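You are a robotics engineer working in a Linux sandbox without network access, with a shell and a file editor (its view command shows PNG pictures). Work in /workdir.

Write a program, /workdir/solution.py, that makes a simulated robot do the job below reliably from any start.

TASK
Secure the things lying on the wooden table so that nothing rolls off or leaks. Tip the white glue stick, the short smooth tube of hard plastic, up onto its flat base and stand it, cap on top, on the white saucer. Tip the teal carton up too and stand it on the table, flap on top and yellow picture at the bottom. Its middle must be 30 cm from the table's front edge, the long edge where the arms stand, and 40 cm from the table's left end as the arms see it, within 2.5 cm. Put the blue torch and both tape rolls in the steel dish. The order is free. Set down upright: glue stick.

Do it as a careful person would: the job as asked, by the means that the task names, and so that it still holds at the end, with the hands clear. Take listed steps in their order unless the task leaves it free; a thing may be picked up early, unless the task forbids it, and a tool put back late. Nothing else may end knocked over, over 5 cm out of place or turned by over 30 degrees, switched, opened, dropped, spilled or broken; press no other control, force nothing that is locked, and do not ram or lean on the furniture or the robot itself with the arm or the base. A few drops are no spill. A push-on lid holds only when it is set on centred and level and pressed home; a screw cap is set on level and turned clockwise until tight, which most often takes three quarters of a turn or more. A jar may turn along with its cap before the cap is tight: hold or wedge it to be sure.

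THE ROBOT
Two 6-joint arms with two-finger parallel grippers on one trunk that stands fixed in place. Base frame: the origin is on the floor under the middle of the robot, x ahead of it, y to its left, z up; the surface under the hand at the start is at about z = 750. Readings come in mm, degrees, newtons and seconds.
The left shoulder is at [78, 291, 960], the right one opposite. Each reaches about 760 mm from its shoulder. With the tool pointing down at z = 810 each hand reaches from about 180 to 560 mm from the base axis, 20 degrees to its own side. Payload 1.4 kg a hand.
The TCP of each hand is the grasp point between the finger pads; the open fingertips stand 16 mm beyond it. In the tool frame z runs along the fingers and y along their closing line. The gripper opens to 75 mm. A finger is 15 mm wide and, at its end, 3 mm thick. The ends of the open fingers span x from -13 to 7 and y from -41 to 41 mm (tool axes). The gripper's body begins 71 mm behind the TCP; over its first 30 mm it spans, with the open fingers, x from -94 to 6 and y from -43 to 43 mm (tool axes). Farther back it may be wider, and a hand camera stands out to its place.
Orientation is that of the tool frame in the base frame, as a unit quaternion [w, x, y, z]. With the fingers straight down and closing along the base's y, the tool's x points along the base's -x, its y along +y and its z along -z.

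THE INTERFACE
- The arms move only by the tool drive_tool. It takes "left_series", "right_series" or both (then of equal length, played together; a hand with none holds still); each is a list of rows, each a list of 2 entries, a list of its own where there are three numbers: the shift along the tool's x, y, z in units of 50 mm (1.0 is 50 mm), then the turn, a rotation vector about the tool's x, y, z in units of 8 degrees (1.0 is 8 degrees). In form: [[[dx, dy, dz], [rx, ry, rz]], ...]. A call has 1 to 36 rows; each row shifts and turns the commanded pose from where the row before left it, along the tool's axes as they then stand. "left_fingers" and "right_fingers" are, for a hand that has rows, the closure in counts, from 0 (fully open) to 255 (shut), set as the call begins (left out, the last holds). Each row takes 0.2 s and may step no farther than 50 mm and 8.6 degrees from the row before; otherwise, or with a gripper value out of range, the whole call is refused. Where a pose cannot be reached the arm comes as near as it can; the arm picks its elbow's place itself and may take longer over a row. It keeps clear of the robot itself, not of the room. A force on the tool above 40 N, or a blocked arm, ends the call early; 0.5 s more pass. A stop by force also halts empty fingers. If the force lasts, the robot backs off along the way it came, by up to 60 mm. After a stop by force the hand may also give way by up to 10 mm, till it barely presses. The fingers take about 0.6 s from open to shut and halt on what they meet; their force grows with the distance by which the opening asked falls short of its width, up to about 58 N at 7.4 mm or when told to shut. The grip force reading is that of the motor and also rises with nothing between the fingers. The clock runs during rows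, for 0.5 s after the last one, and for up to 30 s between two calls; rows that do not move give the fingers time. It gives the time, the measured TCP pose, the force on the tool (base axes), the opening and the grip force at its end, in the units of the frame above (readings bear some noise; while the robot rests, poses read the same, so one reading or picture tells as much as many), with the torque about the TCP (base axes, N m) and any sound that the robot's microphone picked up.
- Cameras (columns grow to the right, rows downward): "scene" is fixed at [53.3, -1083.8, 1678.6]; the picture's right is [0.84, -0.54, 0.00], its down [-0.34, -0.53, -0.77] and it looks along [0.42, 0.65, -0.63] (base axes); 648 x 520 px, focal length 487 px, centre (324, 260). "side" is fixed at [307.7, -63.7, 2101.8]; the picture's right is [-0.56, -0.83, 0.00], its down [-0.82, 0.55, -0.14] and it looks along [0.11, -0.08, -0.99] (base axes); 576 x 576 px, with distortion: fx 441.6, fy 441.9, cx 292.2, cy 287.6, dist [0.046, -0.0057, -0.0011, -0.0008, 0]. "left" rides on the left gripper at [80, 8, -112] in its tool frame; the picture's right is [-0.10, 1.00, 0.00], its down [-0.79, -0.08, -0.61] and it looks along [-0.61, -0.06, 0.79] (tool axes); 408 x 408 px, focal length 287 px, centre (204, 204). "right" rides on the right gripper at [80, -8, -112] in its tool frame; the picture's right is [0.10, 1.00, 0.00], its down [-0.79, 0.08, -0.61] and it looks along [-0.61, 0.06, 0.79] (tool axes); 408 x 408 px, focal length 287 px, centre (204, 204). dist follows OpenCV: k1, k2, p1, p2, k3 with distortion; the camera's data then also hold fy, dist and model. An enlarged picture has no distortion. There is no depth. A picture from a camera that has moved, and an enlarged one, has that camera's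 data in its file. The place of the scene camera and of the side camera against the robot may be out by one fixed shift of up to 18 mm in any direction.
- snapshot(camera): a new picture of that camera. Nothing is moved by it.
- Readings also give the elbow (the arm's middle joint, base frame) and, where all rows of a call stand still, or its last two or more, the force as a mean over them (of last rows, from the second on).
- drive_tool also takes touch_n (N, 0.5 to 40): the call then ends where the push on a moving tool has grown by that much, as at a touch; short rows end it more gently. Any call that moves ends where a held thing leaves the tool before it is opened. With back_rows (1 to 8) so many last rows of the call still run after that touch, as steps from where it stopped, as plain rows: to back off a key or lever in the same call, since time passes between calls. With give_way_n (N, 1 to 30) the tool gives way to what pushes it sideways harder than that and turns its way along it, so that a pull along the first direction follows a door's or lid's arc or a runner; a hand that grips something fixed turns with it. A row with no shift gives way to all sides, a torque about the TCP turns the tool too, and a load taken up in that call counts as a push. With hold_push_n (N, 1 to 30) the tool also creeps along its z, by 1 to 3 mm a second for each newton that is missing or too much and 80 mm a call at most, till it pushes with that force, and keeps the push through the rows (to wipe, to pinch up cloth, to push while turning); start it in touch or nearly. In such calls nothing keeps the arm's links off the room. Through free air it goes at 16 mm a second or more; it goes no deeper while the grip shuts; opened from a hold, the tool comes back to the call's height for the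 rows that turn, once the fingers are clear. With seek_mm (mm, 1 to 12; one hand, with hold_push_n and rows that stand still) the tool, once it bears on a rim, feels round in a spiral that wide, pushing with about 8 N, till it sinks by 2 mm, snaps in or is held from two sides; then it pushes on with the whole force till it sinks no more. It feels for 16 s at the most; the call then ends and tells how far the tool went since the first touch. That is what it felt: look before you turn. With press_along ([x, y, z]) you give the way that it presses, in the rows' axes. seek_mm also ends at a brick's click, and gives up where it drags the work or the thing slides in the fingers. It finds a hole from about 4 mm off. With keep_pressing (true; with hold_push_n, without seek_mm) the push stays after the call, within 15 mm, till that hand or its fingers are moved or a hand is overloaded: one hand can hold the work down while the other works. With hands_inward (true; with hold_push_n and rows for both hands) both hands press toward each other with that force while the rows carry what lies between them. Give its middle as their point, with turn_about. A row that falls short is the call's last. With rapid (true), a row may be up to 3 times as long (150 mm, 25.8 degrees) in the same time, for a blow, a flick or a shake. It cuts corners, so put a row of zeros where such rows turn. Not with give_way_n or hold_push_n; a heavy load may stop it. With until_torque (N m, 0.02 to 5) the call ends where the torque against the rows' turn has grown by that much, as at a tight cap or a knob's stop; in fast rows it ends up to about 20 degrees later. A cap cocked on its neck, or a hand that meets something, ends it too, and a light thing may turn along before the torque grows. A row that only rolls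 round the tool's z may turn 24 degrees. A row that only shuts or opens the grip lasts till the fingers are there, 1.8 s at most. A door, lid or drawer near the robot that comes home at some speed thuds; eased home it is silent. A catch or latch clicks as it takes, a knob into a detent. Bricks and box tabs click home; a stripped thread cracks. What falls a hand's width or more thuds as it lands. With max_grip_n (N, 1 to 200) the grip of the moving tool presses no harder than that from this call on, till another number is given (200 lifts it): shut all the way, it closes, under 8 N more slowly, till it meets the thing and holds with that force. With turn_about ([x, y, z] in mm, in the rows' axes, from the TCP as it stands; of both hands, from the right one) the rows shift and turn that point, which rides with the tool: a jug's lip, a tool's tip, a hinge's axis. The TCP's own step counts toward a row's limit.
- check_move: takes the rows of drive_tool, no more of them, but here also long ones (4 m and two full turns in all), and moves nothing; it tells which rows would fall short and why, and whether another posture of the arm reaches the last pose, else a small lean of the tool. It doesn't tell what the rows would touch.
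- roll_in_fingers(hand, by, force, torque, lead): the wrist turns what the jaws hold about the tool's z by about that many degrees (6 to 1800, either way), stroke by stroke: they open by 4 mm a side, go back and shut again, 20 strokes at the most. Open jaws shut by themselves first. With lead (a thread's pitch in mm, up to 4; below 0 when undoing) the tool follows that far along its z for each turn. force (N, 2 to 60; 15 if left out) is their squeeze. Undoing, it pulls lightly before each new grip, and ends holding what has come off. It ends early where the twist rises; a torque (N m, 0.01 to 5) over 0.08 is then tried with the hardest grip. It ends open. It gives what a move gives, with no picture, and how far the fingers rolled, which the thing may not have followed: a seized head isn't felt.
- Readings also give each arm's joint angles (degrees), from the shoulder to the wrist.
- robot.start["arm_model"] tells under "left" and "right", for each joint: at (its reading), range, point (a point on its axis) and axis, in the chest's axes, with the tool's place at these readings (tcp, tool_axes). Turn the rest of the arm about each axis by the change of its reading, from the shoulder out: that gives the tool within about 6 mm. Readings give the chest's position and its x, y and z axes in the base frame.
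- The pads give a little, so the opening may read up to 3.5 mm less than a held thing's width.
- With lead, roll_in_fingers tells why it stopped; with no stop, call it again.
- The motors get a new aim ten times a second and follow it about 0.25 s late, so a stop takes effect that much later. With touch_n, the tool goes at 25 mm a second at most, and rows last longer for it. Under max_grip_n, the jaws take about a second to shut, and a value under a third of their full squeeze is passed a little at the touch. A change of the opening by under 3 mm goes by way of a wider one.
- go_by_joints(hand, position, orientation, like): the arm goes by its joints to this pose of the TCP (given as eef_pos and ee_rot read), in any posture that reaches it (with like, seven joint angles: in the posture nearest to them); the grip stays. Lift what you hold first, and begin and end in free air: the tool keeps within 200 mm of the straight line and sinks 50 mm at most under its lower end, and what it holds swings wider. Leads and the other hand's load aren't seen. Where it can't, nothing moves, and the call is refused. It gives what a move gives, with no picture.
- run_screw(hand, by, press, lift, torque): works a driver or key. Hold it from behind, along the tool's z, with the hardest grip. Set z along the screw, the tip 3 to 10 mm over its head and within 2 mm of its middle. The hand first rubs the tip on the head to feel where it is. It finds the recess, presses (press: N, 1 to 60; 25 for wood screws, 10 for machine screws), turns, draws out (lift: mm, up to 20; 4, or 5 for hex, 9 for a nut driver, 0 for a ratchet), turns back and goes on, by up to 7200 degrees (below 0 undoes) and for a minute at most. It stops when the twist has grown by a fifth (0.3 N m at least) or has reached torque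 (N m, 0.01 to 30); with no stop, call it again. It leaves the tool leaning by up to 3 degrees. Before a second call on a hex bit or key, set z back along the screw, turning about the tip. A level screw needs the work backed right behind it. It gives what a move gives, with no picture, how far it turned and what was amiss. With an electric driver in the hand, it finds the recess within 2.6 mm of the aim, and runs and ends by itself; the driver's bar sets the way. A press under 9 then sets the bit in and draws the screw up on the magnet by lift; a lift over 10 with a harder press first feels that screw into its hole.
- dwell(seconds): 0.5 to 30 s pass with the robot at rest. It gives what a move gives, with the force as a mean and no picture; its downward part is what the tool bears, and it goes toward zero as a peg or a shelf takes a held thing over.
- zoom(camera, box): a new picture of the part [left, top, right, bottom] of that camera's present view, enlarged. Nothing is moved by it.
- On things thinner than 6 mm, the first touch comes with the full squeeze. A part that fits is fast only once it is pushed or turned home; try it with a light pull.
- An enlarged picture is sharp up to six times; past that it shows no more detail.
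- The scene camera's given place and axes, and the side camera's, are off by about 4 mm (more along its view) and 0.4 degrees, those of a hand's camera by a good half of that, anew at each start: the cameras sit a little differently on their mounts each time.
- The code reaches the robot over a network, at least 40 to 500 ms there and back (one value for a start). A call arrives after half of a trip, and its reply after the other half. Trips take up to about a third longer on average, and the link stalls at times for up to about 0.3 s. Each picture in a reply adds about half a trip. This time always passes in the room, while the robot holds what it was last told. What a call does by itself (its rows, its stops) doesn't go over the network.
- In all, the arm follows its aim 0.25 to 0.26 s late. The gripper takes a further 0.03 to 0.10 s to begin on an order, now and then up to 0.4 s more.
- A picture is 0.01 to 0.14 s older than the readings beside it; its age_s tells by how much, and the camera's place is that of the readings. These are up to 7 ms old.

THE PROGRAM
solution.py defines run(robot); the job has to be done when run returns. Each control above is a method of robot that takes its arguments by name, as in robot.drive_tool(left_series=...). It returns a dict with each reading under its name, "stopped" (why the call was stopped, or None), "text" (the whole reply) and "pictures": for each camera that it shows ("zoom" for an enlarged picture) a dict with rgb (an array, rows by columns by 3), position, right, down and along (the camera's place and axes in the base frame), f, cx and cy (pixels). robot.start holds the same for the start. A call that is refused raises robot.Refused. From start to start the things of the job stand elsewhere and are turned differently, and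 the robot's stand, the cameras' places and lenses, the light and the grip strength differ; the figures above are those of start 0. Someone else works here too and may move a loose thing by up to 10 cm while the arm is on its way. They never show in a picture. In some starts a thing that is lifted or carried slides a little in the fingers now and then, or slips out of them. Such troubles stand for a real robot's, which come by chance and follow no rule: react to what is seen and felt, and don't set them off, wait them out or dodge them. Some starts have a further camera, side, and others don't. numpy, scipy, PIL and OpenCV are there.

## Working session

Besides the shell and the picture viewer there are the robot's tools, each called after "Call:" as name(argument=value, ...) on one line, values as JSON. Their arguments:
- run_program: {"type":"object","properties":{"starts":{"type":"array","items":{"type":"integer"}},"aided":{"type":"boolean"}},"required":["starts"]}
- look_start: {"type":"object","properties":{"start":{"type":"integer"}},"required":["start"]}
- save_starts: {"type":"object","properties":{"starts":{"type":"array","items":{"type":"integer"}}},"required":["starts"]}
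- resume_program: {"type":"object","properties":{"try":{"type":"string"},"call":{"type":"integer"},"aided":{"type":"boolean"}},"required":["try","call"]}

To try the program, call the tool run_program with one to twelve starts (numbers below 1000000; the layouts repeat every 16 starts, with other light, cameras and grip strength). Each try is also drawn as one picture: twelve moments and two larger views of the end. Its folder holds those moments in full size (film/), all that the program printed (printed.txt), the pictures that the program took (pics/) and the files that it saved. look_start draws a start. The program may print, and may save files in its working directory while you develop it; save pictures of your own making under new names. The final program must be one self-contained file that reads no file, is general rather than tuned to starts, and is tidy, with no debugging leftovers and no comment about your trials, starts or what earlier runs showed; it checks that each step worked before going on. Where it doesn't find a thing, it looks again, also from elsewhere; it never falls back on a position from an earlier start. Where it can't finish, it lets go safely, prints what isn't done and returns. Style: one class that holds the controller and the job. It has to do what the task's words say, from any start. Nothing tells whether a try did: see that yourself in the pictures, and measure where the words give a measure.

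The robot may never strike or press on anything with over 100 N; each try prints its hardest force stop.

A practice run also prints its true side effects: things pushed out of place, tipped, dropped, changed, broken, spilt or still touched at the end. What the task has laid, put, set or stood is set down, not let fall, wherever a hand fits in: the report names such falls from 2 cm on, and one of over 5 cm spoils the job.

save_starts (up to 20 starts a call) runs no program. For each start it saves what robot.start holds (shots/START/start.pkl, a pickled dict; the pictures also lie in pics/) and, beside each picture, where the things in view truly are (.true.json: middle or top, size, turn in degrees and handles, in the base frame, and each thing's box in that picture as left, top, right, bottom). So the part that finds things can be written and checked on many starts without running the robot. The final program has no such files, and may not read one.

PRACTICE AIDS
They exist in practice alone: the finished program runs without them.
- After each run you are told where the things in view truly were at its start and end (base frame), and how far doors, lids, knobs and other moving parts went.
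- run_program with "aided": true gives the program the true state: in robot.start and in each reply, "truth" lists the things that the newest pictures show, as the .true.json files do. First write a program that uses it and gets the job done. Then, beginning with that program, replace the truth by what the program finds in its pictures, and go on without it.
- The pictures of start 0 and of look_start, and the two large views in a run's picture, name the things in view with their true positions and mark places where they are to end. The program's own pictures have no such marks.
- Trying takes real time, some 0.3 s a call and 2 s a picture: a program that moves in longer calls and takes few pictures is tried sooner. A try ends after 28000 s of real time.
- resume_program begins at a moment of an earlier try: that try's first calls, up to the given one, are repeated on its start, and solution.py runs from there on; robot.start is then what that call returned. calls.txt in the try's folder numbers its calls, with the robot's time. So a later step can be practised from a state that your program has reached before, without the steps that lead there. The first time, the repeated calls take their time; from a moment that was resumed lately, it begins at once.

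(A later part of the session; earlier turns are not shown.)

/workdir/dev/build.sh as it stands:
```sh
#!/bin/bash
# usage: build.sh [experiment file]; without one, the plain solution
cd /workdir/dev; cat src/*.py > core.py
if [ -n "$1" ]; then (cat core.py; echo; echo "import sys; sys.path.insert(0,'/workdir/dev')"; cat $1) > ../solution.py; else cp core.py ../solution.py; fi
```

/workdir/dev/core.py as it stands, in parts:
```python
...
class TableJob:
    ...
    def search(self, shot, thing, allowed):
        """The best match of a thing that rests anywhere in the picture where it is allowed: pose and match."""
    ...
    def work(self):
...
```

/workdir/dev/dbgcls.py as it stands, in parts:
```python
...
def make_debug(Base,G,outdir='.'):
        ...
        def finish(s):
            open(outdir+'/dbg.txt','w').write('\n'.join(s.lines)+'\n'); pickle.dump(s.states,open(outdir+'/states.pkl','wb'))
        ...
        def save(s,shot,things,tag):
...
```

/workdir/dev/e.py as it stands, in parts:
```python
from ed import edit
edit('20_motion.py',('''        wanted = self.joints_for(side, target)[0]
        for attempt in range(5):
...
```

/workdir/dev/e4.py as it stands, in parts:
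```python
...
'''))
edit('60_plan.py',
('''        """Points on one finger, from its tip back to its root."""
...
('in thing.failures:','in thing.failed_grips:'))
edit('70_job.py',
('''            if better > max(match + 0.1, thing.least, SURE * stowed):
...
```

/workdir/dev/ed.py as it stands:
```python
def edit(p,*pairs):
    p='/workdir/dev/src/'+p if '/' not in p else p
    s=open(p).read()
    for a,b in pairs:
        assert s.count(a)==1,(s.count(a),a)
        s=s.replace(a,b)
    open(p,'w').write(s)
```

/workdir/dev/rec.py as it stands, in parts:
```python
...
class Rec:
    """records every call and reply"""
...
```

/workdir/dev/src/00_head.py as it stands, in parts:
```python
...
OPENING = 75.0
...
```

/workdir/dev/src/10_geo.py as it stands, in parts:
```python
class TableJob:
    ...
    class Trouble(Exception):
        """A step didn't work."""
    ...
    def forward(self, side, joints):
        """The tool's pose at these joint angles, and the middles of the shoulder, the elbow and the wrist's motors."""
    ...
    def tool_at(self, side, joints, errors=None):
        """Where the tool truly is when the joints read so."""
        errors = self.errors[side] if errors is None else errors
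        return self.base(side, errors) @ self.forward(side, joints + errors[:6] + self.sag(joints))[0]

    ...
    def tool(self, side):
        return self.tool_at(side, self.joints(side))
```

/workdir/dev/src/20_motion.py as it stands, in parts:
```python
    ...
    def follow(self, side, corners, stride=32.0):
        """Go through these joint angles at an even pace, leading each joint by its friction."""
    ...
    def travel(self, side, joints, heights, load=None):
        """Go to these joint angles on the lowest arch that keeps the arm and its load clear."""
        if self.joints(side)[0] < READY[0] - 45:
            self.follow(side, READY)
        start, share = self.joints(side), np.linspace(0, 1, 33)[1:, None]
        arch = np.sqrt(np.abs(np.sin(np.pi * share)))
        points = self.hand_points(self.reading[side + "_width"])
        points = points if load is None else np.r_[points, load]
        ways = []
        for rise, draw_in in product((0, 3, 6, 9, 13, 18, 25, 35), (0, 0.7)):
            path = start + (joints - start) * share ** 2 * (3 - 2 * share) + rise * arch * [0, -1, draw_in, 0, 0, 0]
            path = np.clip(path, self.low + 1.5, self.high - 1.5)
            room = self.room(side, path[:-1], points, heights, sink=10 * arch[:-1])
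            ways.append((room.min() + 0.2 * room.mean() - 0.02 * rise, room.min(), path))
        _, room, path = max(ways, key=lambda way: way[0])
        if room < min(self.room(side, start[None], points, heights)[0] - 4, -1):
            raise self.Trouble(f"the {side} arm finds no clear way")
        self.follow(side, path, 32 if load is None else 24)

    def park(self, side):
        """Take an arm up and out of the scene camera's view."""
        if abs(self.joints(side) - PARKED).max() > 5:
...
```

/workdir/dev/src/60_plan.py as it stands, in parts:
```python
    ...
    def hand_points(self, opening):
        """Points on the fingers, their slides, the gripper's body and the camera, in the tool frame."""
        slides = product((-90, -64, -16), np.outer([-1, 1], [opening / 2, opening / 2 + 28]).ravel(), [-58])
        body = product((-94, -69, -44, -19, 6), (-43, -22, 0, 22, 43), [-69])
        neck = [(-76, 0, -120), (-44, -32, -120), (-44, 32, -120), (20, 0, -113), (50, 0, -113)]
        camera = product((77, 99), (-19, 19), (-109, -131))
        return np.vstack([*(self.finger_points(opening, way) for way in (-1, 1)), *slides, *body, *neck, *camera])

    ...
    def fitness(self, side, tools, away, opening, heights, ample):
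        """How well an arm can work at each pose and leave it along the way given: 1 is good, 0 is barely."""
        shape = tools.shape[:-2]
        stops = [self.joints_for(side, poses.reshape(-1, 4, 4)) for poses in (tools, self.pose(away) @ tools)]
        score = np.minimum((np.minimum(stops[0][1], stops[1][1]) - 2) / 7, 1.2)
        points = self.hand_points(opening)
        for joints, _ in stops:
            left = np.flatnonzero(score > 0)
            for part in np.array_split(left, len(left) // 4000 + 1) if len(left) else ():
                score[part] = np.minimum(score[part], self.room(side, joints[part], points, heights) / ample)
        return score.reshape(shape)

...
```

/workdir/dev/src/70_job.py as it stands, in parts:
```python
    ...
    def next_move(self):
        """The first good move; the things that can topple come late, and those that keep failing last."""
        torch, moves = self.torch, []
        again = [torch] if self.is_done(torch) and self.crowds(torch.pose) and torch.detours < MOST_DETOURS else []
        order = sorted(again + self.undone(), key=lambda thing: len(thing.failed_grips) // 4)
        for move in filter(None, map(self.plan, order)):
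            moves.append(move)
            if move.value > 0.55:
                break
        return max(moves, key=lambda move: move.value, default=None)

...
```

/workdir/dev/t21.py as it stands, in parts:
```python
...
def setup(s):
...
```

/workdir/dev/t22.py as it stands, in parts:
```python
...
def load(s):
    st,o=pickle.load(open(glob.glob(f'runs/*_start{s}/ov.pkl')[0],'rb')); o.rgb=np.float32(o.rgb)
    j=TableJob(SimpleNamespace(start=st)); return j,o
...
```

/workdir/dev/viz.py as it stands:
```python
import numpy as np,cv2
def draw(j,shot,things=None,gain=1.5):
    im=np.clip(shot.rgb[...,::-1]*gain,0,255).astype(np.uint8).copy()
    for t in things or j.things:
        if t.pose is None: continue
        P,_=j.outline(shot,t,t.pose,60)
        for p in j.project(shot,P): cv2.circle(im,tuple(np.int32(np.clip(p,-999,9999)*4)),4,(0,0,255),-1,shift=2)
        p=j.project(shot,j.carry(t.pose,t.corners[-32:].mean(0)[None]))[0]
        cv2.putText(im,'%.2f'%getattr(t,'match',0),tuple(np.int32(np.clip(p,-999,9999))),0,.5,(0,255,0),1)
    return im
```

```bash
cd /workdir/dev; cat > /tmp/e2.py <<'E'
from ed import edit
edit('60_plan.py',
 ('''        """How well an arm can work at each pose and leave it along the way given: 1 is good, 0 is barely."""''',
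  '''        """How well an arm can work at each pose and open its hand a given way off it: 1 is good, 0 is barely."""'''),
 ("""        points = self.hand_points(opening)
        for joints, _ in stops:
""","""        for (joints, _), points in zip(stops, map(self.hand_points, (opening, OPENING))):
"""))
edit('20_motion.py',
 ("start, share = self.joints(side), np.linspace(0, 1, 33)[1:, None]","start, share = self.joints(side), np.r_[np.arange(1, 32) / 32, 0.985, 0.996, 1][:, None]"),
 ("""        self.follow(side, path, 32 if load is None else 24)
""","""        self.follow(side, path, 32 if load is None else 24)
        if np.linalg.norm((self.tool(side) - self.tool_at(side, joints))[:3, 3]) > 40:
            raise self.Trouble(f"the {side} arm is held up on its way")
"""))
edit('70_job.py',
 ("if move.value > 0.55:","if move.value > (0.55 if move.final else 0.15):"))
E
PYTHONPATH=. python3 /tmp/e2.py && ./build.sh; cd ..;  (python3 dev/t74.py 0 1 2 3 4 5 6 7 > /tmp/a.txt &  python3 dev/t74.py 8 9 10 11 12 13 14 15 > /tmp/b.txt; wait); cat /tmp/a.txt /tmp/b.txt
python3 - <<'E'
import glob,re,sys,numpy as np
sys.path.insert(0,'/workdir/dev')
from t21 import *
j=setup(0); D=[]
for f in glob.glob('/workdir/runs/0[23]*/dbg.txt'):
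    for l in open(f):
        m=re.search(r'travel (\w+) \[(.*?)\] miss \[(.*?)\]',l)
        if m:
            q=np.array(m[2].split(),float); d=np.array(m[3].split(),float)
            D.append((np.linalg.norm((j.forward(m[1],q+d)[0]-j.forward(m[1],q)[0])[:3,3]),f,l))
D.sort(); print(len(D),np.percentile([d[0] for d in D],[50,90,99])); [print(d) for d in D[-4:]]
E
```

```text
0: tor:r1.17/43 tap:r1.24/25 tap:r1.22/25 car:r0.92/0> car:r1.40/20 glu:r1.00/25[97. 85. 97.] [] 10s
1: tor:l1.21/38 tap:l0.88/0> tap:r1.24/25 tap:r0.85/5> tap:r1.20/15 car:r1.28/5 glu:l0.89/0>[163. 136.  77.] glu:r1.36/30[147. 144. 163.] [] 24s
2: tor:r1.21/38 tap:r1.32/15 tap:r1.32/15 car:r1.28/5 glu:l0.91/0>[188. 166. 107.] glu:r1.36/30[154. 156. 177.] [] 10s
3: tor:l1.21/38 tap:r1.14/25 tap:r1.19/25 car:l1.22/25 glu:l1.29/40[276. 275. 242.] [] 6s
4: tor:l1.32/17 tap:r1.18/15 tap:r1.30/15 car:l1.07/45 glu:r1.02/25[96. 77. 91.] [] 6s
5: tor:l0.85/42 tap:r1.30/15 tap:r0.85/10 car:r0.92/0> car:r1.40/20 glu:r1.00/25[113.  98. 107.] [] 9s
6: tor:l0.77/13> tor:r1.43/13 tap:r1.30/15 tap:r1.20/15 car:l1.22/25 glu:l1.29/40[318. 291. 242.] [] 7s
7: tor:l0.65/37> tor:r1.44/7 tap:r1.29/20 tap:r1.29/20 car:r0.86/25> car:l1.40/20 glu:l1.11/40[277. 272. 247.] [] 8s
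8: tor:l0.88/2> tor:r1.31/2 tap:r1.17/20 tap:r1.29/20 car:r1.28/5 glu:l0.91/0>[188. 166. 107.] glu:r1.36/30[146. 126. 137.] [] 12s
9: tor:l0.79/2> tor:r1.43/13 tap:r1.30/15 tap:r1.29/20 car:l1.22/25 glu:l1.29/40[283. 282. 242.] [] 7s
10: tor:l0.86/2> tor:r1.28/27 tap:r0.98/10 tap:r0.71/0> tap:r1.09/15 car:r1.28/5 glu:l0.89/0>[163. 136.  77.] glu:r1.36/30[162. 166. 190.] [] 20s
11: tor:l0.43/32> tor:r1.26/7 tap:r1.22/25 tap:r1.14/15 car:l1.22/25 glu:l1.29/40[340. 292. 243.] [] 6s
12: tor:r1.18/37 tap:r1.30/15 tap:r0.62/10 car:r0.92/0> car:r1.40/20 glu:r1.00/25[96. 69. 80.] [] 13s
13: tor:l1.05/37 tap:r1.32/15 tap:r1.08/15 car:l1.15/45 glu:r1.02/25[112.  82.  93.] [] 6s
14: tor:l1.18/32 tap:r1.30/15 tap:r0.95/25 car:l1.22/25 glu:l1.08/40[276. 275. 242.] [] 6s
15: tor:l0.77/3> tor:r1.30/22 tap:r1.30/15 tap:r1.30/15 car:l1.15/45 glu:r1.02/25[93. 68. 82.] [] 7s
715 [2. 4. 7.]
(np.float64(9.621151207145711), '/workdir/runs/030_start149/dbg.txt', '[210 t=428 cpu=73]   travel left [ 29.1  46.6  91.9 -23.8  63.4 -13. ] miss [ 0.   0.   0.8  0.7 -0.1  0.1]\n')
(np.float64(10.18495023239789), '/workdir/runs/020_start112/dbg.txt', '[247 t=565 cpu=84]   travel right [ 45.7  68.1  45.7   9.  110.7  10.1] miss [-0.  -0.6 -0.4  0.  -0.2 -0.1]\n')
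(np.float64(11.79889319722438), '/workdir/runs/020_start118/dbg.txt', '[237 t=520 cpu=78]   travel left [ 18.1  67.5  33.3  42.7  31.2 -50.4] miss [ 0.1  0.7  0.5 -0.1  1.   0.3]\n')
(np.float64(11.858800035693621), '/workdir/runs/030_start147/dbg.txt', '[307 t=594 cpu=72]   travel left [ 24.2  46.6  92.  -27.4  66.6  -5.7] miss [ 0.1  0.1  0.5  1.6 -0.2 -0.1]\n')
```

```bash
cd /workdir/dev; python3 - <<'E'
from ed import edit
edit('20_motion.py',("[:3, 3]) > 40:","[:3, 3]) > 25:"))
E
./build.sh; cp core.py core34.py; awk 'length>120' ../solution.py; python3 -m pyflakes ../solution.py 2>&1 | head; diff core33.py core34.py
```

```text
python3.13: No module named pyflakes
89c89
< # The corners of a box round the torch's switch, which the fingers keep off.
---
> # The corners of a box round the torch's switch, which the fingers keep off, and where it shows if it is on top.
90a91
> SWITCH_TOP = np.array(list(product([-17], range(-5, 6), range(-1, 8))))
105c106
<             self.held, self.detours, self.hunts = False, 0, 0
---
>             self.held, self.rolled, self.detours, self.hunts = False, False, 0, 0
350c351
<         start, share = self.joints(side), np.linspace(0, 1, 33)[1:, None]
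---
>         start, share = self.joints(side), np.r_[np.arange(1, 32) / 32, 0.985, 0.996, 1][:, None]
363a365,366
>         if np.linalg.norm((self.tool(side) - self.tool_at(side, joints))[:3, 3]) > 25:
>             raise self.Trouble(f"the {side} arm is held up on its way")
794a798,802
>     def is_rolled(self, shot):
>         """Whether the torch has rolled so that its switch, yellow like the wood, is no longer on top."""
>         top = self.project(shot, self.carry(self.torch.pose, SWITCH_TOP))
>         return self.sample(self.colours(shot)["unwood"], top).mean() > 0.55
> 
1024c1032
<         """How well an arm can work at each pose and leave it along the way given: 1 is good, 0 is barely."""
---
>         """How well an arm can work at each pose and open its hand a given way off it: 1 is good, 0 is barely."""
1028,1029c1036
<         points = self.hand_points(opening)
<         for joints, _ in stops:
---
>         for (joints, _), points in zip(stops, map(self.hand_points, (opening, OPENING))):
1039a1047,1052
>     def on_switch(self, thing, grasps):
>         """With which of these grasps a finger may come to bear on the switch of a torch that has rolled."""
>         finger = self.carry(grasps, self.finger_points(30, 1))
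>         near = (np.linalg.norm(finger[..., :2], axis=-1) < 26) & (finger[..., 2] > SWITCH[:, 2].min())
>         return thing.rolled & near.any(-1)
> 
1057c1070
<         keep = (abs(tools[:, 2, 1]) < 0.06) & (lean < steepest) & ~behind & ~at_camera
---
>         keep = (abs(tools[:, 2, 1]) < 0.06) & (lean < steepest) & ~(behind | at_camera | self.on_switch(thing, local))
1132a1146,1151
>     def hems_in(self, thing, goal):
>         """Whether the thing would stand in the way of picking up another one."""
>         return goal[2, 2] > 0.98 and thing.length > 65 and any(
>             np.linalg.norm((other.pose - goal)[:2, 3]) < 150
>             for other in self.undone() if other is not thing and other.pose is not None)
> 
1185c1204
<                                origin=thing.pose, goal=goal, final=final, value=value)
---
>                                origin=thing.pose, goal=goal, final=final, value=value - self.hems_in(thing, goal))
1360a1380,1382
>         thing.rolled = thing is self.torch and self.is_rolled(shot)
>         if self.on_switch(thing, move.grasp):
>             raise self.Trouble("the torch's switch is in the fingers' way")
1472c1494
<         order = sorted(again + self.undone(), key=lambda thing: len(thing.failed_grips) // 3)
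---
>         order = sorted(again + self.undone(), key=lambda thing: len(thing.failed_grips) // 4)
1475c1497
<             if move.value > 0.55:
---
>             if move.value > (0.55 if move.final else 0.15):
```

Call:
run_program(starts=[800013,118,131,155])

```text
start 800013: the program ran to its end; ended at 703 s after 351 calls; force stops 0; side effects: none; picture: runs/033_start800013/film.png
truly, at the start (base frame, mm): glue stick middle [314.0, 168.0, 760.0], turned -90.0 degrees; saucer top [513.0, 188.0, 755.0], turned 84.0 degrees; cough syrup carton middle [400.0, 51.0, 771.0], turned 0.0 degrees; table top top [715.0, -200.0, 750.0], turned -90.0 degrees; pocket torch middle [353.0, 349.0, 767.0], turned -1.0 degrees; dressing dish top [404.0, -229.0, 754.0], turned 106.0 degrees; plaster tape roll middle [315.0, 94.0, 762.0], turned 47.0 degrees; plaster tape roll middle [324.0, -11.0, 762.0], turned 4.0 degrees; glue stick cap middle [282.0, 168.0, 760.0], turned -90.0 degrees; carton flap middle [400.0, 123.0, 771.0], turned to -0.0 degrees (shut 0.0, open 88.0); torch switch middle [356.0, 349.0, 784.0], slid to 0.0 (shut 0.0, open 8.0); steel dressing dish middle [404.0, -229.0, 769.0], turned 106.0 degrees; saucer middle [513.0, 188.0, 759.0], turned 84.0 degrees; long wrapped bandage middle [566.0, -216.0, 762.0]
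truly, at the end (base frame, mm): glue stick middle [515.0, 187.0, 791.0], turned 94.0 degrees; saucer top [513.0, 188.0, 755.0], turned 84.0 degrees; cough syrup carton middle [549.0, 0.0, 821.0], turned 180.0 degrees; table top top [715.0, -200.0, 750.0], turned -90.0 degrees; pocket torch middle [390.0, -252.0, 771.0], turned 116.0 degrees; dressing dish top [399.0, -244.0, 754.0], turned 115.0 degrees; plaster tape roll middle [429.0, -251.0, 766.0], turned 20.0 degrees; plaster tape roll middle [407.0, -208.0, 767.0], turned -63.0 degrees
truly, parts that move: carton flap turns from 0 (shut) to 88 (open) degrees: -0 at the start, -0 to -0 on the way, -0 at the end; torch switch slides from 0 (shut) to 8 (open) mm: 0 at the start, 0 to 0 on the way, 0 at the end; clear case lid turns from 0 (shut) to 95 (open) degrees: -0 at the start, -0 to -0 on the way, -0 at the end; red latch turns from 0 (shut) to 70 (open) degrees: 0 at the start, 0 to 0 on the way, 0 at the end; first-aid box lid turns from 0 (shut) to 90 (open) degrees: -0 at the start, -0 to -0 on the way, -0 at the end
All is done.

start 118: the program ran to its end; ended at 712 s after 331 calls; force stops 0; side effects: none; picture: runs/033_start118/film.png
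truly, at the start (base frame, mm): glue stick middle [363.0, 168.0, 760.0], turned -90.0 degrees; saucer top [623.0, 219.0, 755.0], turned -45.0 degrees; cough syrup carton middle [450.0, 51.0, 771.0], turned 0.0 degrees; table top top [765.0, -200.0, 750.0], turned -90.0 degrees; pocket torch middle [392.0, 330.0, 767.0], turned 161.0 degrees; dressing dish top [439.0, -253.0, 754.0], turned -165.0 degrees; plaster tape roll middle [360.0, 42.0, 762.0], turned -31.0 degrees; plaster tape roll middle [321.0, -116.0, 762.0], turned -16.0 degrees; glue stick cap middle [331.0, 168.0, 760.0], turned -90.0 degrees; torch switch middle [390.0, 330.0, 784.0], slid to 0.0 (shut 0.0, open 8.0); carton flap middle [450.0, 123.0, 771.0], turned to -0.0 degrees (shut 0.0, open 88.0); steel dressing dish middle [439.0, -253.0, 769.0], turned -165.0 degrees; saucer middle [623.0, 219.0, 759.0], turned -45.0 degrees; long wrapped bandage middle [616.0, -216.0, 762.0]
truly, at the end (base frame, mm): glue stick middle [628.0, 218.0, 791.0], turned 25.0 degrees; saucer top [623.0, 219.0, 755.0], turned -45.0 degrees; cough syrup carton middle [599.0, -3.0, 821.0], turned -180.0 degrees; table top top [765.0, -200.0, 750.0], turned -90.0 degrees; pocket torch middle [448.0, -246.0, 771.0], turned -172.0 degrees; dressing dish top [445.0, -257.0, 754.0], turned -169.0 degrees; plaster tape roll middle [425.0, -285.0, 766.0], turned -16.0 degrees; plaster tape roll middle [472.0, -276.0, 766.0], turned -1.0 degrees
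truly, parts that move: torch switch slides from 0 (shut) to 8 (open) mm: 0 at the start, 0 to 0 on the way, -0 at the end; carton flap turns from 0 (shut) to 88 (open) degrees: -0 at the start, -0 to -0 on the way, -0 at the end; red latch turns from 0 (shut) to 70 (open) degrees: 0 at the start, 0 to 0 on the way, 0 at the end; clear case lid turns from 0 (shut) to 95 (open) degrees: -0 at the start, -0 to -0 on the way, -0 at the end; first-aid box lid turns from 0 (shut) to 90 (open) degrees: -0 at the start, -0 to -0 on the way, -0 at the end
Trouble: the torch isn't where it was.
Trouble: the tape roll doesn't come to rest where it should.
All is done.

start 131: the program ran to its end; ended at 609 s after 284 calls; force stops 0; side effects: none; picture: runs/033_start131/film.png
truly, at the start (base frame, mm): glue stick middle [364.0, 168.0, 760.0], turned -90.0 degrees; saucer top [587.0, 167.0, 755.0], turned 11.0 degrees; cough syrup carton middle [450.0, 51.0, 771.0], turned 0.0 degrees; table top top [765.0, -200.0, 750.0], turned -90.0 degrees; pocket torch middle [486.0, 326.0, 767.0], turned 107.0 degrees; dressing dish top [380.0, -200.0, 754.0], turned -93.0 degrees; plaster tape roll middle [391.0, 107.0, 762.0], turned -89.0 degrees; plaster tape roll middle [321.0, -36.0, 762.0], turned -115.0 degrees; glue stick cap middle [332.0, 168.0, 760.0], turned -90.0 degrees; steel dressing dish middle [380.0, -200.0, 769.0], turned -93.0 degrees; carton flap middle [450.0, 123.0, 771.0], turned to -0.0 degrees (shut 0.0, open 88.0); torch switch middle [486.0, 328.0, 784.0], slid to 0.0 (shut 0.0, open 8.0); saucer middle [587.0, 167.0, 759.0], turned 11.0 degrees; long wrapped bandage middle [616.0, -216.0, 762.0]
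truly, at the end (base frame, mm): glue stick middle [591.0, 169.0, 791.0], turned 17.0 degrees; saucer top [587.0, 167.0, 755.0], turned 11.0 degrees; cough syrup carton middle [597.0, -2.0, 821.0], turned -141.0 degrees; table top top [765.0, -200.0, 750.0], turned -90.0 degrees; pocket torch middle [370.0, -206.0, 771.0], turned 90.0 degrees; dressing dish top [380.0, -202.0, 754.0], turned -93.0 degrees; plaster tape roll middle [404.0, -178.0, 766.0], turned -82.0 degrees; plaster tape roll middle [402.0, -227.0, 767.0], turned -127.0 degrees
truly, parts that move: carton flap turns from 0 (shut) to 88 (open) degrees: -0 at the start, -0 to -0 on the way, -0 at the end; torch switch slides from 0 (shut) to 8 (open) mm: 0 at the start, 0 to 0 on the way, 0 at the end; red latch turns from 0 (shut) to 70 (open) degrees: 0 at the start, 0 to 0 on the way, 0 at the end; clear case lid turns from 0 (shut) to 95 (open) degrees: -0 at the start, -0 to -0 on the way, -0 at the end; first-aid box lid turns from 0 (shut) to 90 (open) degrees: -0 at the start, -0 to -0 on the way, -0 at the end
All is done.

start 155: the program ran to its end; ended at 656 s after 318 calls; force stops 0; side effects: none; picture: runs/033_start155/film.png
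truly, at the start (base frame, mm): glue stick middle [363.0, 168.0, 760.0], turned -90.0 degrees; saucer top [632.0, 248.0, 755.0], turned 13.0 degrees; cough syrup carton middle [450.0, 51.0, 771.0], turned 0.0 degrees; table top top [765.0, -200.0, 750.0], turned -90.0 degrees; pocket torch middle [434.0, 290.0, 767.0], turned 22.0 degrees; dressing dish top [435.0, -192.0, 754.0], turned -128.0 degrees; plaster tape roll middle [385.0, 80.0, 762.0], turned 155.0 degrees; plaster tape roll middle [349.0, -44.0, 762.0], turned -117.0 degrees; glue stick cap middle [331.0, 168.0, 760.0], turned -90.0 degrees; carton flap middle [450.0, 123.0, 771.0], turned to -0.0 degrees (shut 0.0, open 88.0); torch switch middle [436.0, 291.0, 784.0], slid to 0.0 (shut 0.0, open 8.0); steel dressing dish middle [435.0, -192.0, 769.0], turned -128.0 degrees; saucer middle [632.0, 248.0, 759.0], turned 13.0 degrees; long wrapped bandage middle [616.0, -216.0, 762.0]
truly, at the end (base frame, mm): glue stick middle [635.0, 245.0, 791.0], turned 29.0 degrees; saucer top [632.0, 248.0, 755.0], turned 12.0 degrees; cough syrup carton middle [600.0, 0.0, 821.0], turned -180.0 degrees; table top top [765.0, -200.0, 750.0], turned -90.0 degrees; pocket torch middle [425.0, -190.0, 771.0], turned 56.0 degrees; dressing dish top [436.0, -193.0, 754.0], turned -127.0 degrees; plaster tape roll middle [469.0, -186.0, 766.0], turned 9.0 degrees; plaster tape roll middle [439.0, -226.0, 766.0], turned -164.0 degrees
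truly, parts that move: carton flap turns from 0 (shut) to 88 (open) degrees: -0 at the start, -0 to -0 on the way, -0 at the end; torch switch slides from 0 (shut) to 8 (open) mm: 0 at the start, 0 to 0 on the way, -0 at the end; red latch turns from 0 (shut) to 70 (open) degrees: 0 at the start, 0 to 0 on the way, 0 at the end; clear case lid turns from 0 (shut) to 95 (open) degrees: -0 at the start, -0 to -0 on the way, -0 at the end; first-aid box lid turns from 0 (shut) to 90 (open) degrees: -0 at the start, -0 to -0 on the way, -0 at the end
All is done.
```

Call:
resume_program(try="032_start800013", call=50)

```text
start 800013: the program crashed; ended at 158 s after 4 calls; force stops 0; side effects: none; picture: runs/034_start800013/film.png
truly, at the start (base frame, mm): glue stick middle [314.0, 168.0, 760.0], turned -90.0 degrees; saucer top [513.0, 188.0, 755.0], turned 84.0 degrees; cough syrup carton middle [400.0, 51.0, 771.0], turned 0.0 degrees; table top top [715.0, -200.0, 750.0], turned -90.0 degrees; pocket torch middle [353.0, 349.0, 767.0], turned -1.0 degrees; dressing dish top [404.0, -229.0, 754.0], turned 106.0 degrees; plaster tape roll middle [315.0, 94.0, 762.0], turned 47.0 degrees; plaster tape roll middle [324.0, -11.0, 762.0], turned 4.0 degrees; glue stick cap middle [282.0, 168.0, 760.0], turned -90.0 degrees; carton flap middle [400.0, 123.0, 771.0], turned to -0.0 degrees (shut 0.0, open 88.0); torch switch middle [356.0, 349.0, 784.0], slid to 0.0 (shut 0.0, open 8.0); steel dressing dish middle [404.0, -229.0, 769.0], turned 106.0 degrees; saucer middle [513.0, 188.0, 759.0], turned 84.0 degrees; long wrapped bandage middle [566.0, -216.0, 762.0]
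truly, at the end (base frame, mm): glue stick middle [314.0, 168.0, 760.0], turned -90.0 degrees; saucer top [513.0, 188.0, 755.0], turned 84.0 degrees; cough syrup carton middle [400.0, 51.0, 771.0], turned 0.0 degrees; table top top [715.0, -200.0, 750.0], turned -90.0 degrees; pocket torch middle [329.0, 278.0, 768.0], turned -15.0 degrees; dressing dish top [404.0, -229.0, 754.0], turned 106.0 degrees; plaster tape roll middle [315.0, 94.0, 762.0], turned 47.0 degrees; plaster tape roll middle [324.0, -11.0, 762.0], turned 4.0 degrees
truly, parts that move: carton flap turns from 0 (shut) to 88 (open) degrees: -0 at the start, -0 to -0 on the way, -0 at the end; torch switch slides from 0 (shut) to 8 (open) mm: 0 at the start, 0 to 0 on the way, 0 at the end; clear case lid turns from 0 (shut) to 95 (open) degrees: -0 at the start, -0 to -0 on the way, -0 at the end; red latch turns from 0 (shut) to 70 (open) degrees: 0 at the start, 0 to 0 on the way, 0 at the end
Traceback (most recent call last):
  File "solution.py", line 1525, in run
    TableJob(robot).work()
    ~~~~~~~~~~~~~~~~~~~~^^
  File "solution.py", line 1503, in work
    self.get_ready()
    ~~~~~~~~~~~~~~^^
  File "solution.py", line 1482, in get_ready
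    self.overview = self.hide_robot(self.survey())
                                    ~~~~~~~~~~~^^
  File "solution.py", line 442, in survey
    whole = self.view(camera)
  File "solution.py", line 387, in view
    data = self.robot.start["pictures"][camera] if data is None else data
           ~~~~~~~~~~~~~~~~~~~~~~~~~~~~^^^^^^^^
KeyError: 'scene'
```

```bash
cd /workdir/dev; cat rec.py; cat > expR.py <<'E'
from rec import Rec
from dbgcls import make_debug
def run(robot):
    import traceback
    pics={c:robot.snapshot(camera=c)['pictures'][c] for c in ('scene','left','right')}
    robot.start['pictures']=pics
    if 'arm_model' not in robot.start:
        import pickle; robot.start['arm_model']=pickle.load(open('/workdir/shots/13/start.pkl','rb'))['arm_model']
    R=Rec(robot); j=make_debug(TableJob,globals())(R)
    try: j.work()
    except Exception: print(traceback.format_exc()[-900:])
    finally: R.save(); j.finish()
E
./build.sh expR.py
```

```text
import pickle,copy,numpy as np,time
class Rec:
    """records every call and reply"""
    def __init__(s,robot): s.r=robot; s.start=robot.start; s.Refused=robot.Refused; s.log=[('start',{},robot.start)]
    def __getattr__(s,n):
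        f=getattr(s.r,n)
        def g(**k):
            try: r=f(**k)
            except s.Refused as e: s.log.append((n,k,str(e))); raise
            s.log.append((n,k,r)); return r
        return g
    def save(s): pickle.dump(s.log,open('log.pkl','wb'))
class Replay:
    class Refused(Exception): pass
    class End(BaseException): pass
    def __init__(s,path): s.log=pickle.load(open(path+'/log.pkl','rb')); s.start=s.log[0][2]; s.i=0
    def __getattr__(s,n):
        def g(**k):
            s.i+=1
            if s.i>=len(s.log): raise s.End('end of log')
            m,kk,r=s.log[s.i]
            if m!=n: raise s.End(f'call {s.i}: {n} but log has {m}')
            if isinstance(r,str): raise s.Refused(r)
            return r
        return g
```

Call:
resume_program(try="032_start800013", call=108)

```text
start 800013: the program ran to its end; ended at 875 s after 314 calls; force stops 0; side effects: none; picture: runs/035_start800013/film.png
truly, at the start (base frame, mm): glue stick middle [314.0, 168.0, 760.0], turned -90.0 degrees; saucer top [513.0, 188.0, 755.0], turned 84.0 degrees; cough syrup carton middle [400.0, 51.0, 771.0], turned 0.0 degrees; table top top [715.0, -200.0, 750.0], turned -90.0 degrees; pocket torch middle [353.0, 349.0, 767.0], turned -1.0 degrees; dressing dish top [404.0, -229.0, 754.0], turned 106.0 degrees; plaster tape roll middle [315.0, 94.0, 762.0], turned 47.0 degrees; plaster tape roll middle [324.0, -11.0, 762.0], turned 4.0 degrees; glue stick cap middle [282.0, 168.0, 760.0], turned -90.0 degrees; carton flap middle [400.0, 123.0, 771.0], turned to -0.0 degrees (shut 0.0, open 88.0); torch switch middle [356.0, 349.0, 784.0], slid to 0.0 (shut 0.0, open 8.0); steel dressing dish middle [404.0, -229.0, 769.0],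 turned 106.0 degrees; saucer middle [513.0, 188.0, 759.0], turned 84.0 degrees; long wrapped bandage middle [566.0, -216.0, 762.0]
truly, at the end (base frame, mm): glue stick middle [516.0, 188.0, 791.0], turned 94.0 degrees; saucer top [513.0, 188.0, 755.0], turned 84.0 degrees; cough syrup carton middle [539.0, 1.0, 821.0], turned 170.0 degrees; table top top [715.0, -200.0, 750.0], turned -90.0 degrees; pocket torch middle [393.0, -229.0, 771.0], turned -77.0 degrees; dressing dish top [404.0, -230.0, 754.0], turned 106.0 degrees; plaster tape roll middle [433.0, -245.0, 766.0], turned -41.0 degrees; plaster tape roll middle [420.0, -200.0, 766.0], turned -31.0 degrees
truly, parts that move: carton flap turns from 0 (shut) to 88 (open) degrees: -0 at the start, -0 to -0 on the way, -0 at the end; torch switch slides from 0 (shut) to 8 (open) mm: 0 at the start, 0 to 0 on the way, 0 at the end; red latch turns from 0 (shut) to 70 (open) degrees: 0 at the start, 0 to 0 on the way, 0 at the end; clear case lid turns from 0 (shut) to 95 (open) degrees: -0 at the start, -0 to -0 on the way, -0 at the end; first-aid box lid turns from 0 (shut) to 90 (open) degrees: -0 at the start, -0 to -0 on the way, -0 at the end
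corner [231.9 399.8 750. ] 0.09 sights 12
torch r goal v1.30 lean 22>22 [ 401. -223.  771.]
Trouble: the torch's switch is in the fingers' way.
torch r goal v0.89 lean 37>37 [ 376. -234.  773.]
tape  r goal v0.72 lean 25>25 [ 415. -242.  766.]
carto l goal v0.99 lean 35>55 [524.   0. 821.]
glue  l stop v0.90 lean 0>0 [332. 160. 760.]
glue  l goal v1.36 lean 30>60 [499. 190. 796.]
overview lost ['glue stick']
saucer (array([499., 187., 796.]), array([0., 0., 1.])) 0.9
tape  r goal v0.47 lean 10>10 [ 404. -201.  766.]
overview lost ['glue stick']
saucer (array([502., 190., 796.]), array([0., 0., 1.])) 0.93
All is done.
```

```bash
cd /workdir/dev; ./build.sh; cmp ../solution.py core34.py && echo "plain build, same as core34"; tail -5 ../solution.py; grep -c "sys.path\|pickle\|open(" ../solution.py; ls ../runs | tail -8
```

```text
plain build, same as core34
        print(f"Not done: {undone}." if undone else "All is done.")


def run(robot):
    TableJob(robot).work()
0
032_start800013
032_start845678
033_start118
033_start131
033_start155
033_start800013
034_start800013
035_start800013
```

Call:
run_program(starts=[201600,305617,412338,523451,634573,745690])

```text
start 201600: the program ran to its end; ended at 627 s after 259 calls; force stops 0; side effects: none; picture: runs/036_start201600/film.png
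truly, at the start (base frame, mm): glue stick middle [314.0, 118.0, 760.0], turned -90.0 degrees; saucer top [577.0, 160.0, 755.0], turned 32.0 degrees; cough syrup carton middle [400.0, 1.0, 771.0], turned 0.0 degrees; table top top [715.0, -250.0, 750.0], turned -90.0 degrees; pocket torch middle [366.0, 213.0, 767.0], turned -145.0 degrees; dressing dish top [368.0, -242.0, 754.0], turned -78.0 degrees; plaster tape roll middle [282.0, -17.0, 762.0], turned -157.0 degrees; plaster tape roll middle [263.0, -93.0, 762.0], turned 74.0 degrees; torch switch middle [364.0, 212.0, 784.0], slid to 0.0 (shut 0.0, open 8.0); glue stick cap middle [282.0, 118.0, 760.0], turned -90.0 degrees; steel dressing dish middle [368.0, -242.0, 769.0], turned -78.0 degrees; carton flap middle [400.0, 73.0, 771.0], turned to -0.0 degrees (shut 0.0, open 88.0); saucer middle [577.0, 160.0, 759.0], turned 32.0 degrees; long wrapped bandage middle [566.0, -266.0, 762.0]
truly, at the end (base frame, mm): glue stick middle [576.0, 160.0, 791.0], turned 117.0 degrees; saucer top [577.0, 160.0, 755.0], turned 32.0 degrees; cough syrup carton middle [541.0, -52.0, 821.0], turned 171.0 degrees; table top top [715.0, -250.0, 750.0], turned -90.0 degrees; pocket torch middle [356.0, -241.0, 771.0], turned -79.0 degrees; dressing dish top [368.0, -242.0, 754.0], turned -78.0 degrees; plaster tape roll middle [386.0, -214.0, 766.0], turned 163.0 degrees; plaster tape roll middle [396.0, -266.0, 766.0], turned 135.0 degrees
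truly, parts that move: torch switch slides from 0 (shut) to 8 (open) mm: 0 at the start, 0 to 0 on the way, 0 at the end; carton flap turns from 0 (shut) to 88 (open) degrees: -0 at the start, -0 to -0 on the way, -0 at the end; clear case lid turns from 0 (shut) to 95 (open) degrees: -0 at the start, -0 to -0 on the way, -0 at the end; red latch turns from 0 (shut) to 70 (open) degrees: 0 at the start, 0 to 0 on the way, 0 at the end; first-aid box lid turns from 0 (shut) to 90 (open) degrees: -0 at the start, -0 to -0 on the way, -0 at the end
All is done.

start 305617: the program ran to its end; ended at 677 s after 303 calls; force stops 0; side effects: none; picture: runs/036_start305617/film.png
truly, at the start (base frame, mm): glue stick middle [263.0, 118.0, 760.0], turned -90.0 degrees; saucer top [524.0, 133.0, 755.0], turned 153.0 degrees; cough syrup carton middle [350.0, 1.0, 771.0], turned 0.0 degrees; table top top [665.0, -250.0, 750.0], turned -90.0 degrees; pocket torch middle [431.0, 292.0, 767.0], turned -139.0 degrees; dressing dish top [371.0, -201.0, 754.0], turned -51.0 degrees; plaster tape roll middle [238.0, -50.0, 762.0], turned 137.0 degrees; plaster tape roll middle [213.0, -133.0, 762.0], turned -7.0 degrees; glue stick cap middle [231.0, 118.0, 760.0], turned -90.0 degrees; carton flap middle [350.0, 73.0, 771.0], turned to -0.0 degrees (shut 0.0, open 88.0); steel dressing dish middle [371.0, -201.0, 769.0], turned -51.0 degrees; torch switch middle [429.0, 290.0, 784.0], slid to 0.0 (shut 0.0, open 8.0); saucer middle [524.0, 133.0, 759.0], turned 153.0 degrees; long wrapped bandage middle [516.0, -266.0, 762.0]; long gauze roll middle [668.0, 90.0, 763.0]
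truly, at the end (base frame, mm): glue stick middle [522.0, 133.0, 791.0], turned 96.0 degrees; saucer top [524.0, 133.0, 755.0], turned 153.0 degrees; cough syrup carton middle [498.0, -49.0, 821.0], turned -111.0 degrees; table top top [665.0, -250.0, 750.0], turned -90.0 degrees; pocket torch middle [369.0, -220.0, 771.0], turned 131.0 degrees; dressing dish top [375.0, -210.0, 754.0], turned -51.0 degrees; plaster tape roll middle [410.0, -218.0, 766.0], turned 125.0 degrees; plaster tape roll middle [380.0, -181.0, 766.0], turned -95.0 degrees
truly, parts that move: carton flap turns from 0 (shut) to 88 (open) degrees: -0 at the start, -0 to -0 on the way, -0 at the end; torch switch slides from 0 (shut) to 8 (open) mm: 0 at the start, 0 to 0 on the way, -0 at the end; clear case lid turns from 0 (shut) to 95 (open) degrees: -0 at the start, -0 to -0 on the way, -0 at the end; red latch turns from 0 (shut) to 70 (open) degrees: 0 at the start, 0 to 0 on the way, 0 at the end; first-aid box lid turns from 0 (shut) to 90 (open) degrees: -0 at the start, -0 to -0 on the way, -0 at the end
All is done.

start 412338: the program ran to its end; ended at 514 s after 229 calls; force stops 0; side effects: none; picture: runs/036_start412338/film.png
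truly, at the start (base frame, mm): glue stick middle [314.0, 68.0, 760.0], turned -90.0 degrees; saucer top [581.0, 178.0, 755.0], turned -3.0 degrees; cough syrup carton middle [400.0, -49.0, 771.0], turned 0.0 degrees; table top top [715.0, -300.0, 750.0], turned -90.0 degrees; pocket torch middle [417.0, 159.0, 767.0], turned -150.0 degrees; dressing dish top [430.0, -308.0, 754.0], turned 121.0 degrees; plaster tape roll middle [307.0, -28.0, 762.0], turned 111.0 degrees; plaster tape roll middle [282.0, -185.0, 762.0], turned -153.0 degrees; torch switch middle [415.0, 158.0, 784.0], slid to 0.0 (shut 0.0, open 8.0); glue stick cap middle [282.0, 68.0, 760.0], turned -90.0 degrees; carton flap middle [400.0, 23.0, 771.0], turned to -0.0 degrees (shut 0.0, open 88.0); steel dressing dish middle [430.0, -308.0, 769.0], turned 121.0 degrees; saucer middle [581.0, 178.0, 759.0], turned -3.0 degrees; long wrapped bandage middle [566.0, -316.0, 762.0]
truly, at the end (base frame, mm): glue stick middle [584.0, 180.0, 791.0], turned 143.0 degrees; saucer top [581.0, 178.0, 755.0], turned -3.0 degrees; cough syrup carton middle [545.0, -95.0, 821.0], turned -120.0 degrees; table top top [715.0, -300.0, 750.0], turned -90.0 degrees; pocket torch middle [422.0, -319.0, 771.0], turned 123.0 degrees; dressing dish top [429.0, -310.0, 754.0], turned 122.0 degrees; plaster tape roll middle [463.0, -324.0, 766.0], turned 51.0 degrees; plaster tape roll middle [439.0, -282.0, 766.0], turned 169.0 degrees
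truly, parts that move: torch switch slides from 0 (shut) to 8 (open) mm: 0 at the start, 0 to 0 on the way, -0 at the end; carton flap turns from 0 (shut) to 88 (open) degrees: -0 at the start, -0 to -0 on the way, -0 at the end; red latch turns from 0 (shut) to 70 (open) degrees: 0 at the start, 0 to 0 on the way, 0 at the end; clear case lid turns from 0 (shut) to 95 (open) degrees: -0 at the start, -0 to -0 on the way, -0 at the end; first-aid box lid turns from 0 (shut) to 90 (open) degrees: -0 at the start, -0 to -0 on the way, -0 at the end
All is done.

start 523451: the program ran to its end; ended at 568 s after 261 calls; force stops 0; side effects: none; picture: runs/036_start523451/film.png
truly, at the start (base frame, mm): glue stick middle [363.0, 168.0, 760.0], turned -90.0 degrees; saucer top [632.0, 248.0, 755.0], turned 13.0 degrees; cough syrup carton middle [450.0, 51.0, 771.0], turned 0.0 degrees; table top top [765.0, -200.0, 750.0], turned -90.0 degrees; pocket torch middle [434.0, 290.0, 767.0], turned 22.0 degrees; dressing dish top [435.0, -192.0, 754.0], turned -128.0 degrees; plaster tape roll middle [385.0, 80.0, 762.0], turned 155.0 degrees; plaster tape roll middle [349.0, -44.0, 762.0], turned -117.0 degrees; glue stick cap middle [331.0, 168.0, 760.0], turned -90.0 degrees; torch switch middle [436.0, 291.0, 784.0], slid to 0.0 (shut 0.0, open 8.0); steel dressing dish middle [435.0, -192.0, 769.0], turned -128.0 degrees; long wrapped bandage middle [616.0, -216.0, 762.0]; saucer middle [632.0, 248.0, 759.0], turned 13.0 degrees
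truly, at the end (base frame, mm): glue stick middle [633.0, 248.0, 791.0], turned 28.0 degrees; saucer top [632.0, 248.0, 755.0], turned 13.0 degrees; cough syrup carton middle [597.0, 2.0, 821.0], turned -170.0 degrees; table top top [765.0, -200.0, 750.0], turned -90.0 degrees; pocket torch middle [441.0, -202.0, 771.0], turned 47.0 degrees; dressing dish top [436.0, -191.0, 754.0], turned -129.0 degrees; plaster tape roll middle [406.0, -191.0, 766.0], turned 126.0 degrees; plaster tape roll middle [437.0, -155.0, 769.0], turned 155.0 degrees
truly, parts that move: torch switch slides from 0 (shut) to 8 (open) mm: 0 at the start, 0 to 0 on the way, -0 at the end; carton flap turns from 0 (shut) to 88 (open) degrees: -0 at the start, -0 to -0 on the way, -0 at the end; red latch turns from 0 (shut) to 70 (open) degrees: 0 at the start, 0 to 0 on the way, 0 at the end; clear case lid turns from 0 (shut) to 95 (open) degrees: -0 at the start, -0 to -0 on the way, -0 at the end; first-aid box lid turns from 0 (shut) to 90 (open) degrees: -0 at the start, -0 to -0 on the way, -0 at the end; red carry handle turns from 0 (shut) to 90 (open) degrees: -0 at the start, -0 to -0 on the way, -0 at the end
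All is done.

start 634573: the program ran to its end; ended at 687 s after 291 calls; force stops 0; side effects: none; picture: runs/036_start634573/film.png
truly, at the start (base frame, mm): glue stick middle [314.0, 168.0, 760.0], turned -90.0 degrees; saucer top [513.0, 188.0, 755.0], turned 84.0 degrees; cough syrup carton middle [400.0, 51.0, 771.0], turned 0.0 degrees; table top top [715.0, -200.0, 750.0], turned -90.0 degrees; pocket torch middle [353.0, 349.0, 767.0], turned -1.0 degrees; dressing dish top [404.0, -229.0, 754.0], turned 106.0 degrees; plaster tape roll middle [315.0, 94.0, 762.0], turned 47.0 degrees; plaster tape roll middle [324.0, -11.0, 762.0], turned 4.0 degrees; glue stick cap middle [282.0, 168.0, 760.0], turned -90.0 degrees; carton flap middle [400.0, 123.0, 771.0], turned to -0.0 degrees (shut 0.0, open 88.0); torch switch middle [356.0, 349.0, 784.0], slid to 0.0 (shut 0.0, open 8.0); steel dressing dish middle [404.0, -229.0, 769.0], turned 106.0 degrees; saucer middle [513.0, 188.0, 759.0], turned 84.0 degrees; long wrapped bandage middle [566.0, -216.0, 762.0]
truly, at the end (base frame, mm): glue stick middle [522.0, 180.0, 791.0], turned 79.0 degrees; saucer top [513.0, 188.0, 755.0], turned 84.0 degrees; cough syrup carton middle [539.0, -12.0, 821.0], turned -60.0 degrees; table top top [715.0, -200.0, 750.0], turned -90.0 degrees; pocket torch middle [419.0, -233.0, 771.0], turned 103.0 degrees; dressing dish top [407.0, -232.0, 754.0], turned 105.0 degrees; plaster tape roll middle [378.0, -209.0, 768.0], turned -30.0 degrees; plaster tape roll middle [393.0, -266.0, 767.0], turned 8.0 degrees
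truly, parts that move: carton flap turns from 0 (shut) to 88 (open) degrees: -0 at the start, -0 to -0 on the way, -0 at the end; torch switch slides from 0 (shut) to 8 (open) mm: 0 at the start, 0 to 0 on the way, -0 at the end; clear case lid turns from 0 (shut) to 95 (open) degrees: -0 at the start, -0 to -0 on the way, -0 at the end; red latch turns from 0 (shut) to 70 (open) degrees: 0 at the start, 0 to 0 on the way, 0 at the end; first-aid box lid turns from 0 (shut) to 90 (open) degrees: -0 at the start, -0 to -0 on the way, -0 at the end
All is done.

start 745690: the program ran to its end; ended at 822 s after 353 calls; force stops 0; side effects: none; picture: runs/036_start745690/film.png
truly, at the start (base frame, mm): glue stick middle [264.0, 118.0, 760.0], turned -90.0 degrees; saucer top [500.0, 227.0, 755.0], turned 46.0 degrees; cough syrup carton middle [350.0, 1.0, 771.0], turned 0.0 degrees; table top top [665.0, -250.0, 750.0], turned -90.0 degrees; pocket torch middle [259.0, 241.0, 767.0], turned -178.0 degrees; dressing dish top [360.0, -321.0, 754.0], turned -36.0 degrees; plaster tape roll middle [217.0, 54.0, 762.0], turned -91.0 degrees; plaster tape roll middle [214.0, -244.0, 762.0], turned -109.0 degrees; carton flap middle [350.0, 73.0, 771.0], turned to -0.0 degrees (shut 0.0, open 88.0); torch switch middle [256.0, 241.0, 784.0], slid to 0.0 (shut 0.0, open 8.0); glue stick cap middle [232.0, 118.0, 760.0], turned -90.0 degrees; steel dressing dish middle [360.0, -321.0, 769.0], turned -36.0 degrees; saucer middle [500.0, 227.0, 759.0], turned 46.0 degrees; long wrapped bandage middle [516.0, -266.0, 762.0]; red latch middle [710.0, -113.0, 848.0], turned to 0.0 degrees (shut 0.0, open 70.0); torn foil wrapper middle [612.0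, -319.0, 753.0]
truly, at the end (base frame, mm): glue stick middle [498.0, 228.0, 791.0], turned 100.0 degrees; saucer top [500.0, 227.0, 755.0], turned 46.0 degrees; cough syrup carton middle [491.0, -47.0, 821.0], turned -110.0 degrees; table top top [665.0, -250.0, 750.0], turned -90.0 degrees; pocket torch middle [358.0, -337.0, 771.0], turned 146.0 degrees; dressing dish top [361.0, -325.0, 754.0], turned -36.0 degrees; plaster tape roll middle [395.0, -323.0, 766.0], turned -166.0 degrees; plaster tape roll middle [352.0, -292.0, 766.0], turned -161.0 degrees
truly, parts that move: carton flap turns from 0 (shut) to 88 (open) degrees: -0 at the start, -0 to -0 on the way, -0 at the end; torch switch slides from 0 (shut) to 8 (open) mm: 0 at the start, 0 to 0 on the way, -0 at the end; red latch turns from 0 (shut) to 70 (open) degrees: 0 at the start, 0 to 0 on the way, 0 at the end; clear case lid turns from 0 (shut) to 95 (open) degrees: -0 at the start, -0 to -0 on the way, -0 at the end; first-aid box lid turns from 0 (shut) to 90 (open) degrees: -0 at the start, -0 to -0 on the way, -0 at the end
All is done.
```

```bash
cd /workdir; cmp solution.py dev/core34.py && echo same; ls runs | tail -7; python3 -c "
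import cv2
print(cv2.imread('runs/036_start634573/film.png').shape)
for n in (856707,967813,178919,289020,390127,471236): print(n,n%16)"
```

```text
same
035_start800013
036_start201600
036_start305617
036_start412338
036_start523451
036_start634573
036_start745690
(1000, 1280, 3)
856707 3
967813 5
178919 7
289020 12
390127 15
471236 4
```

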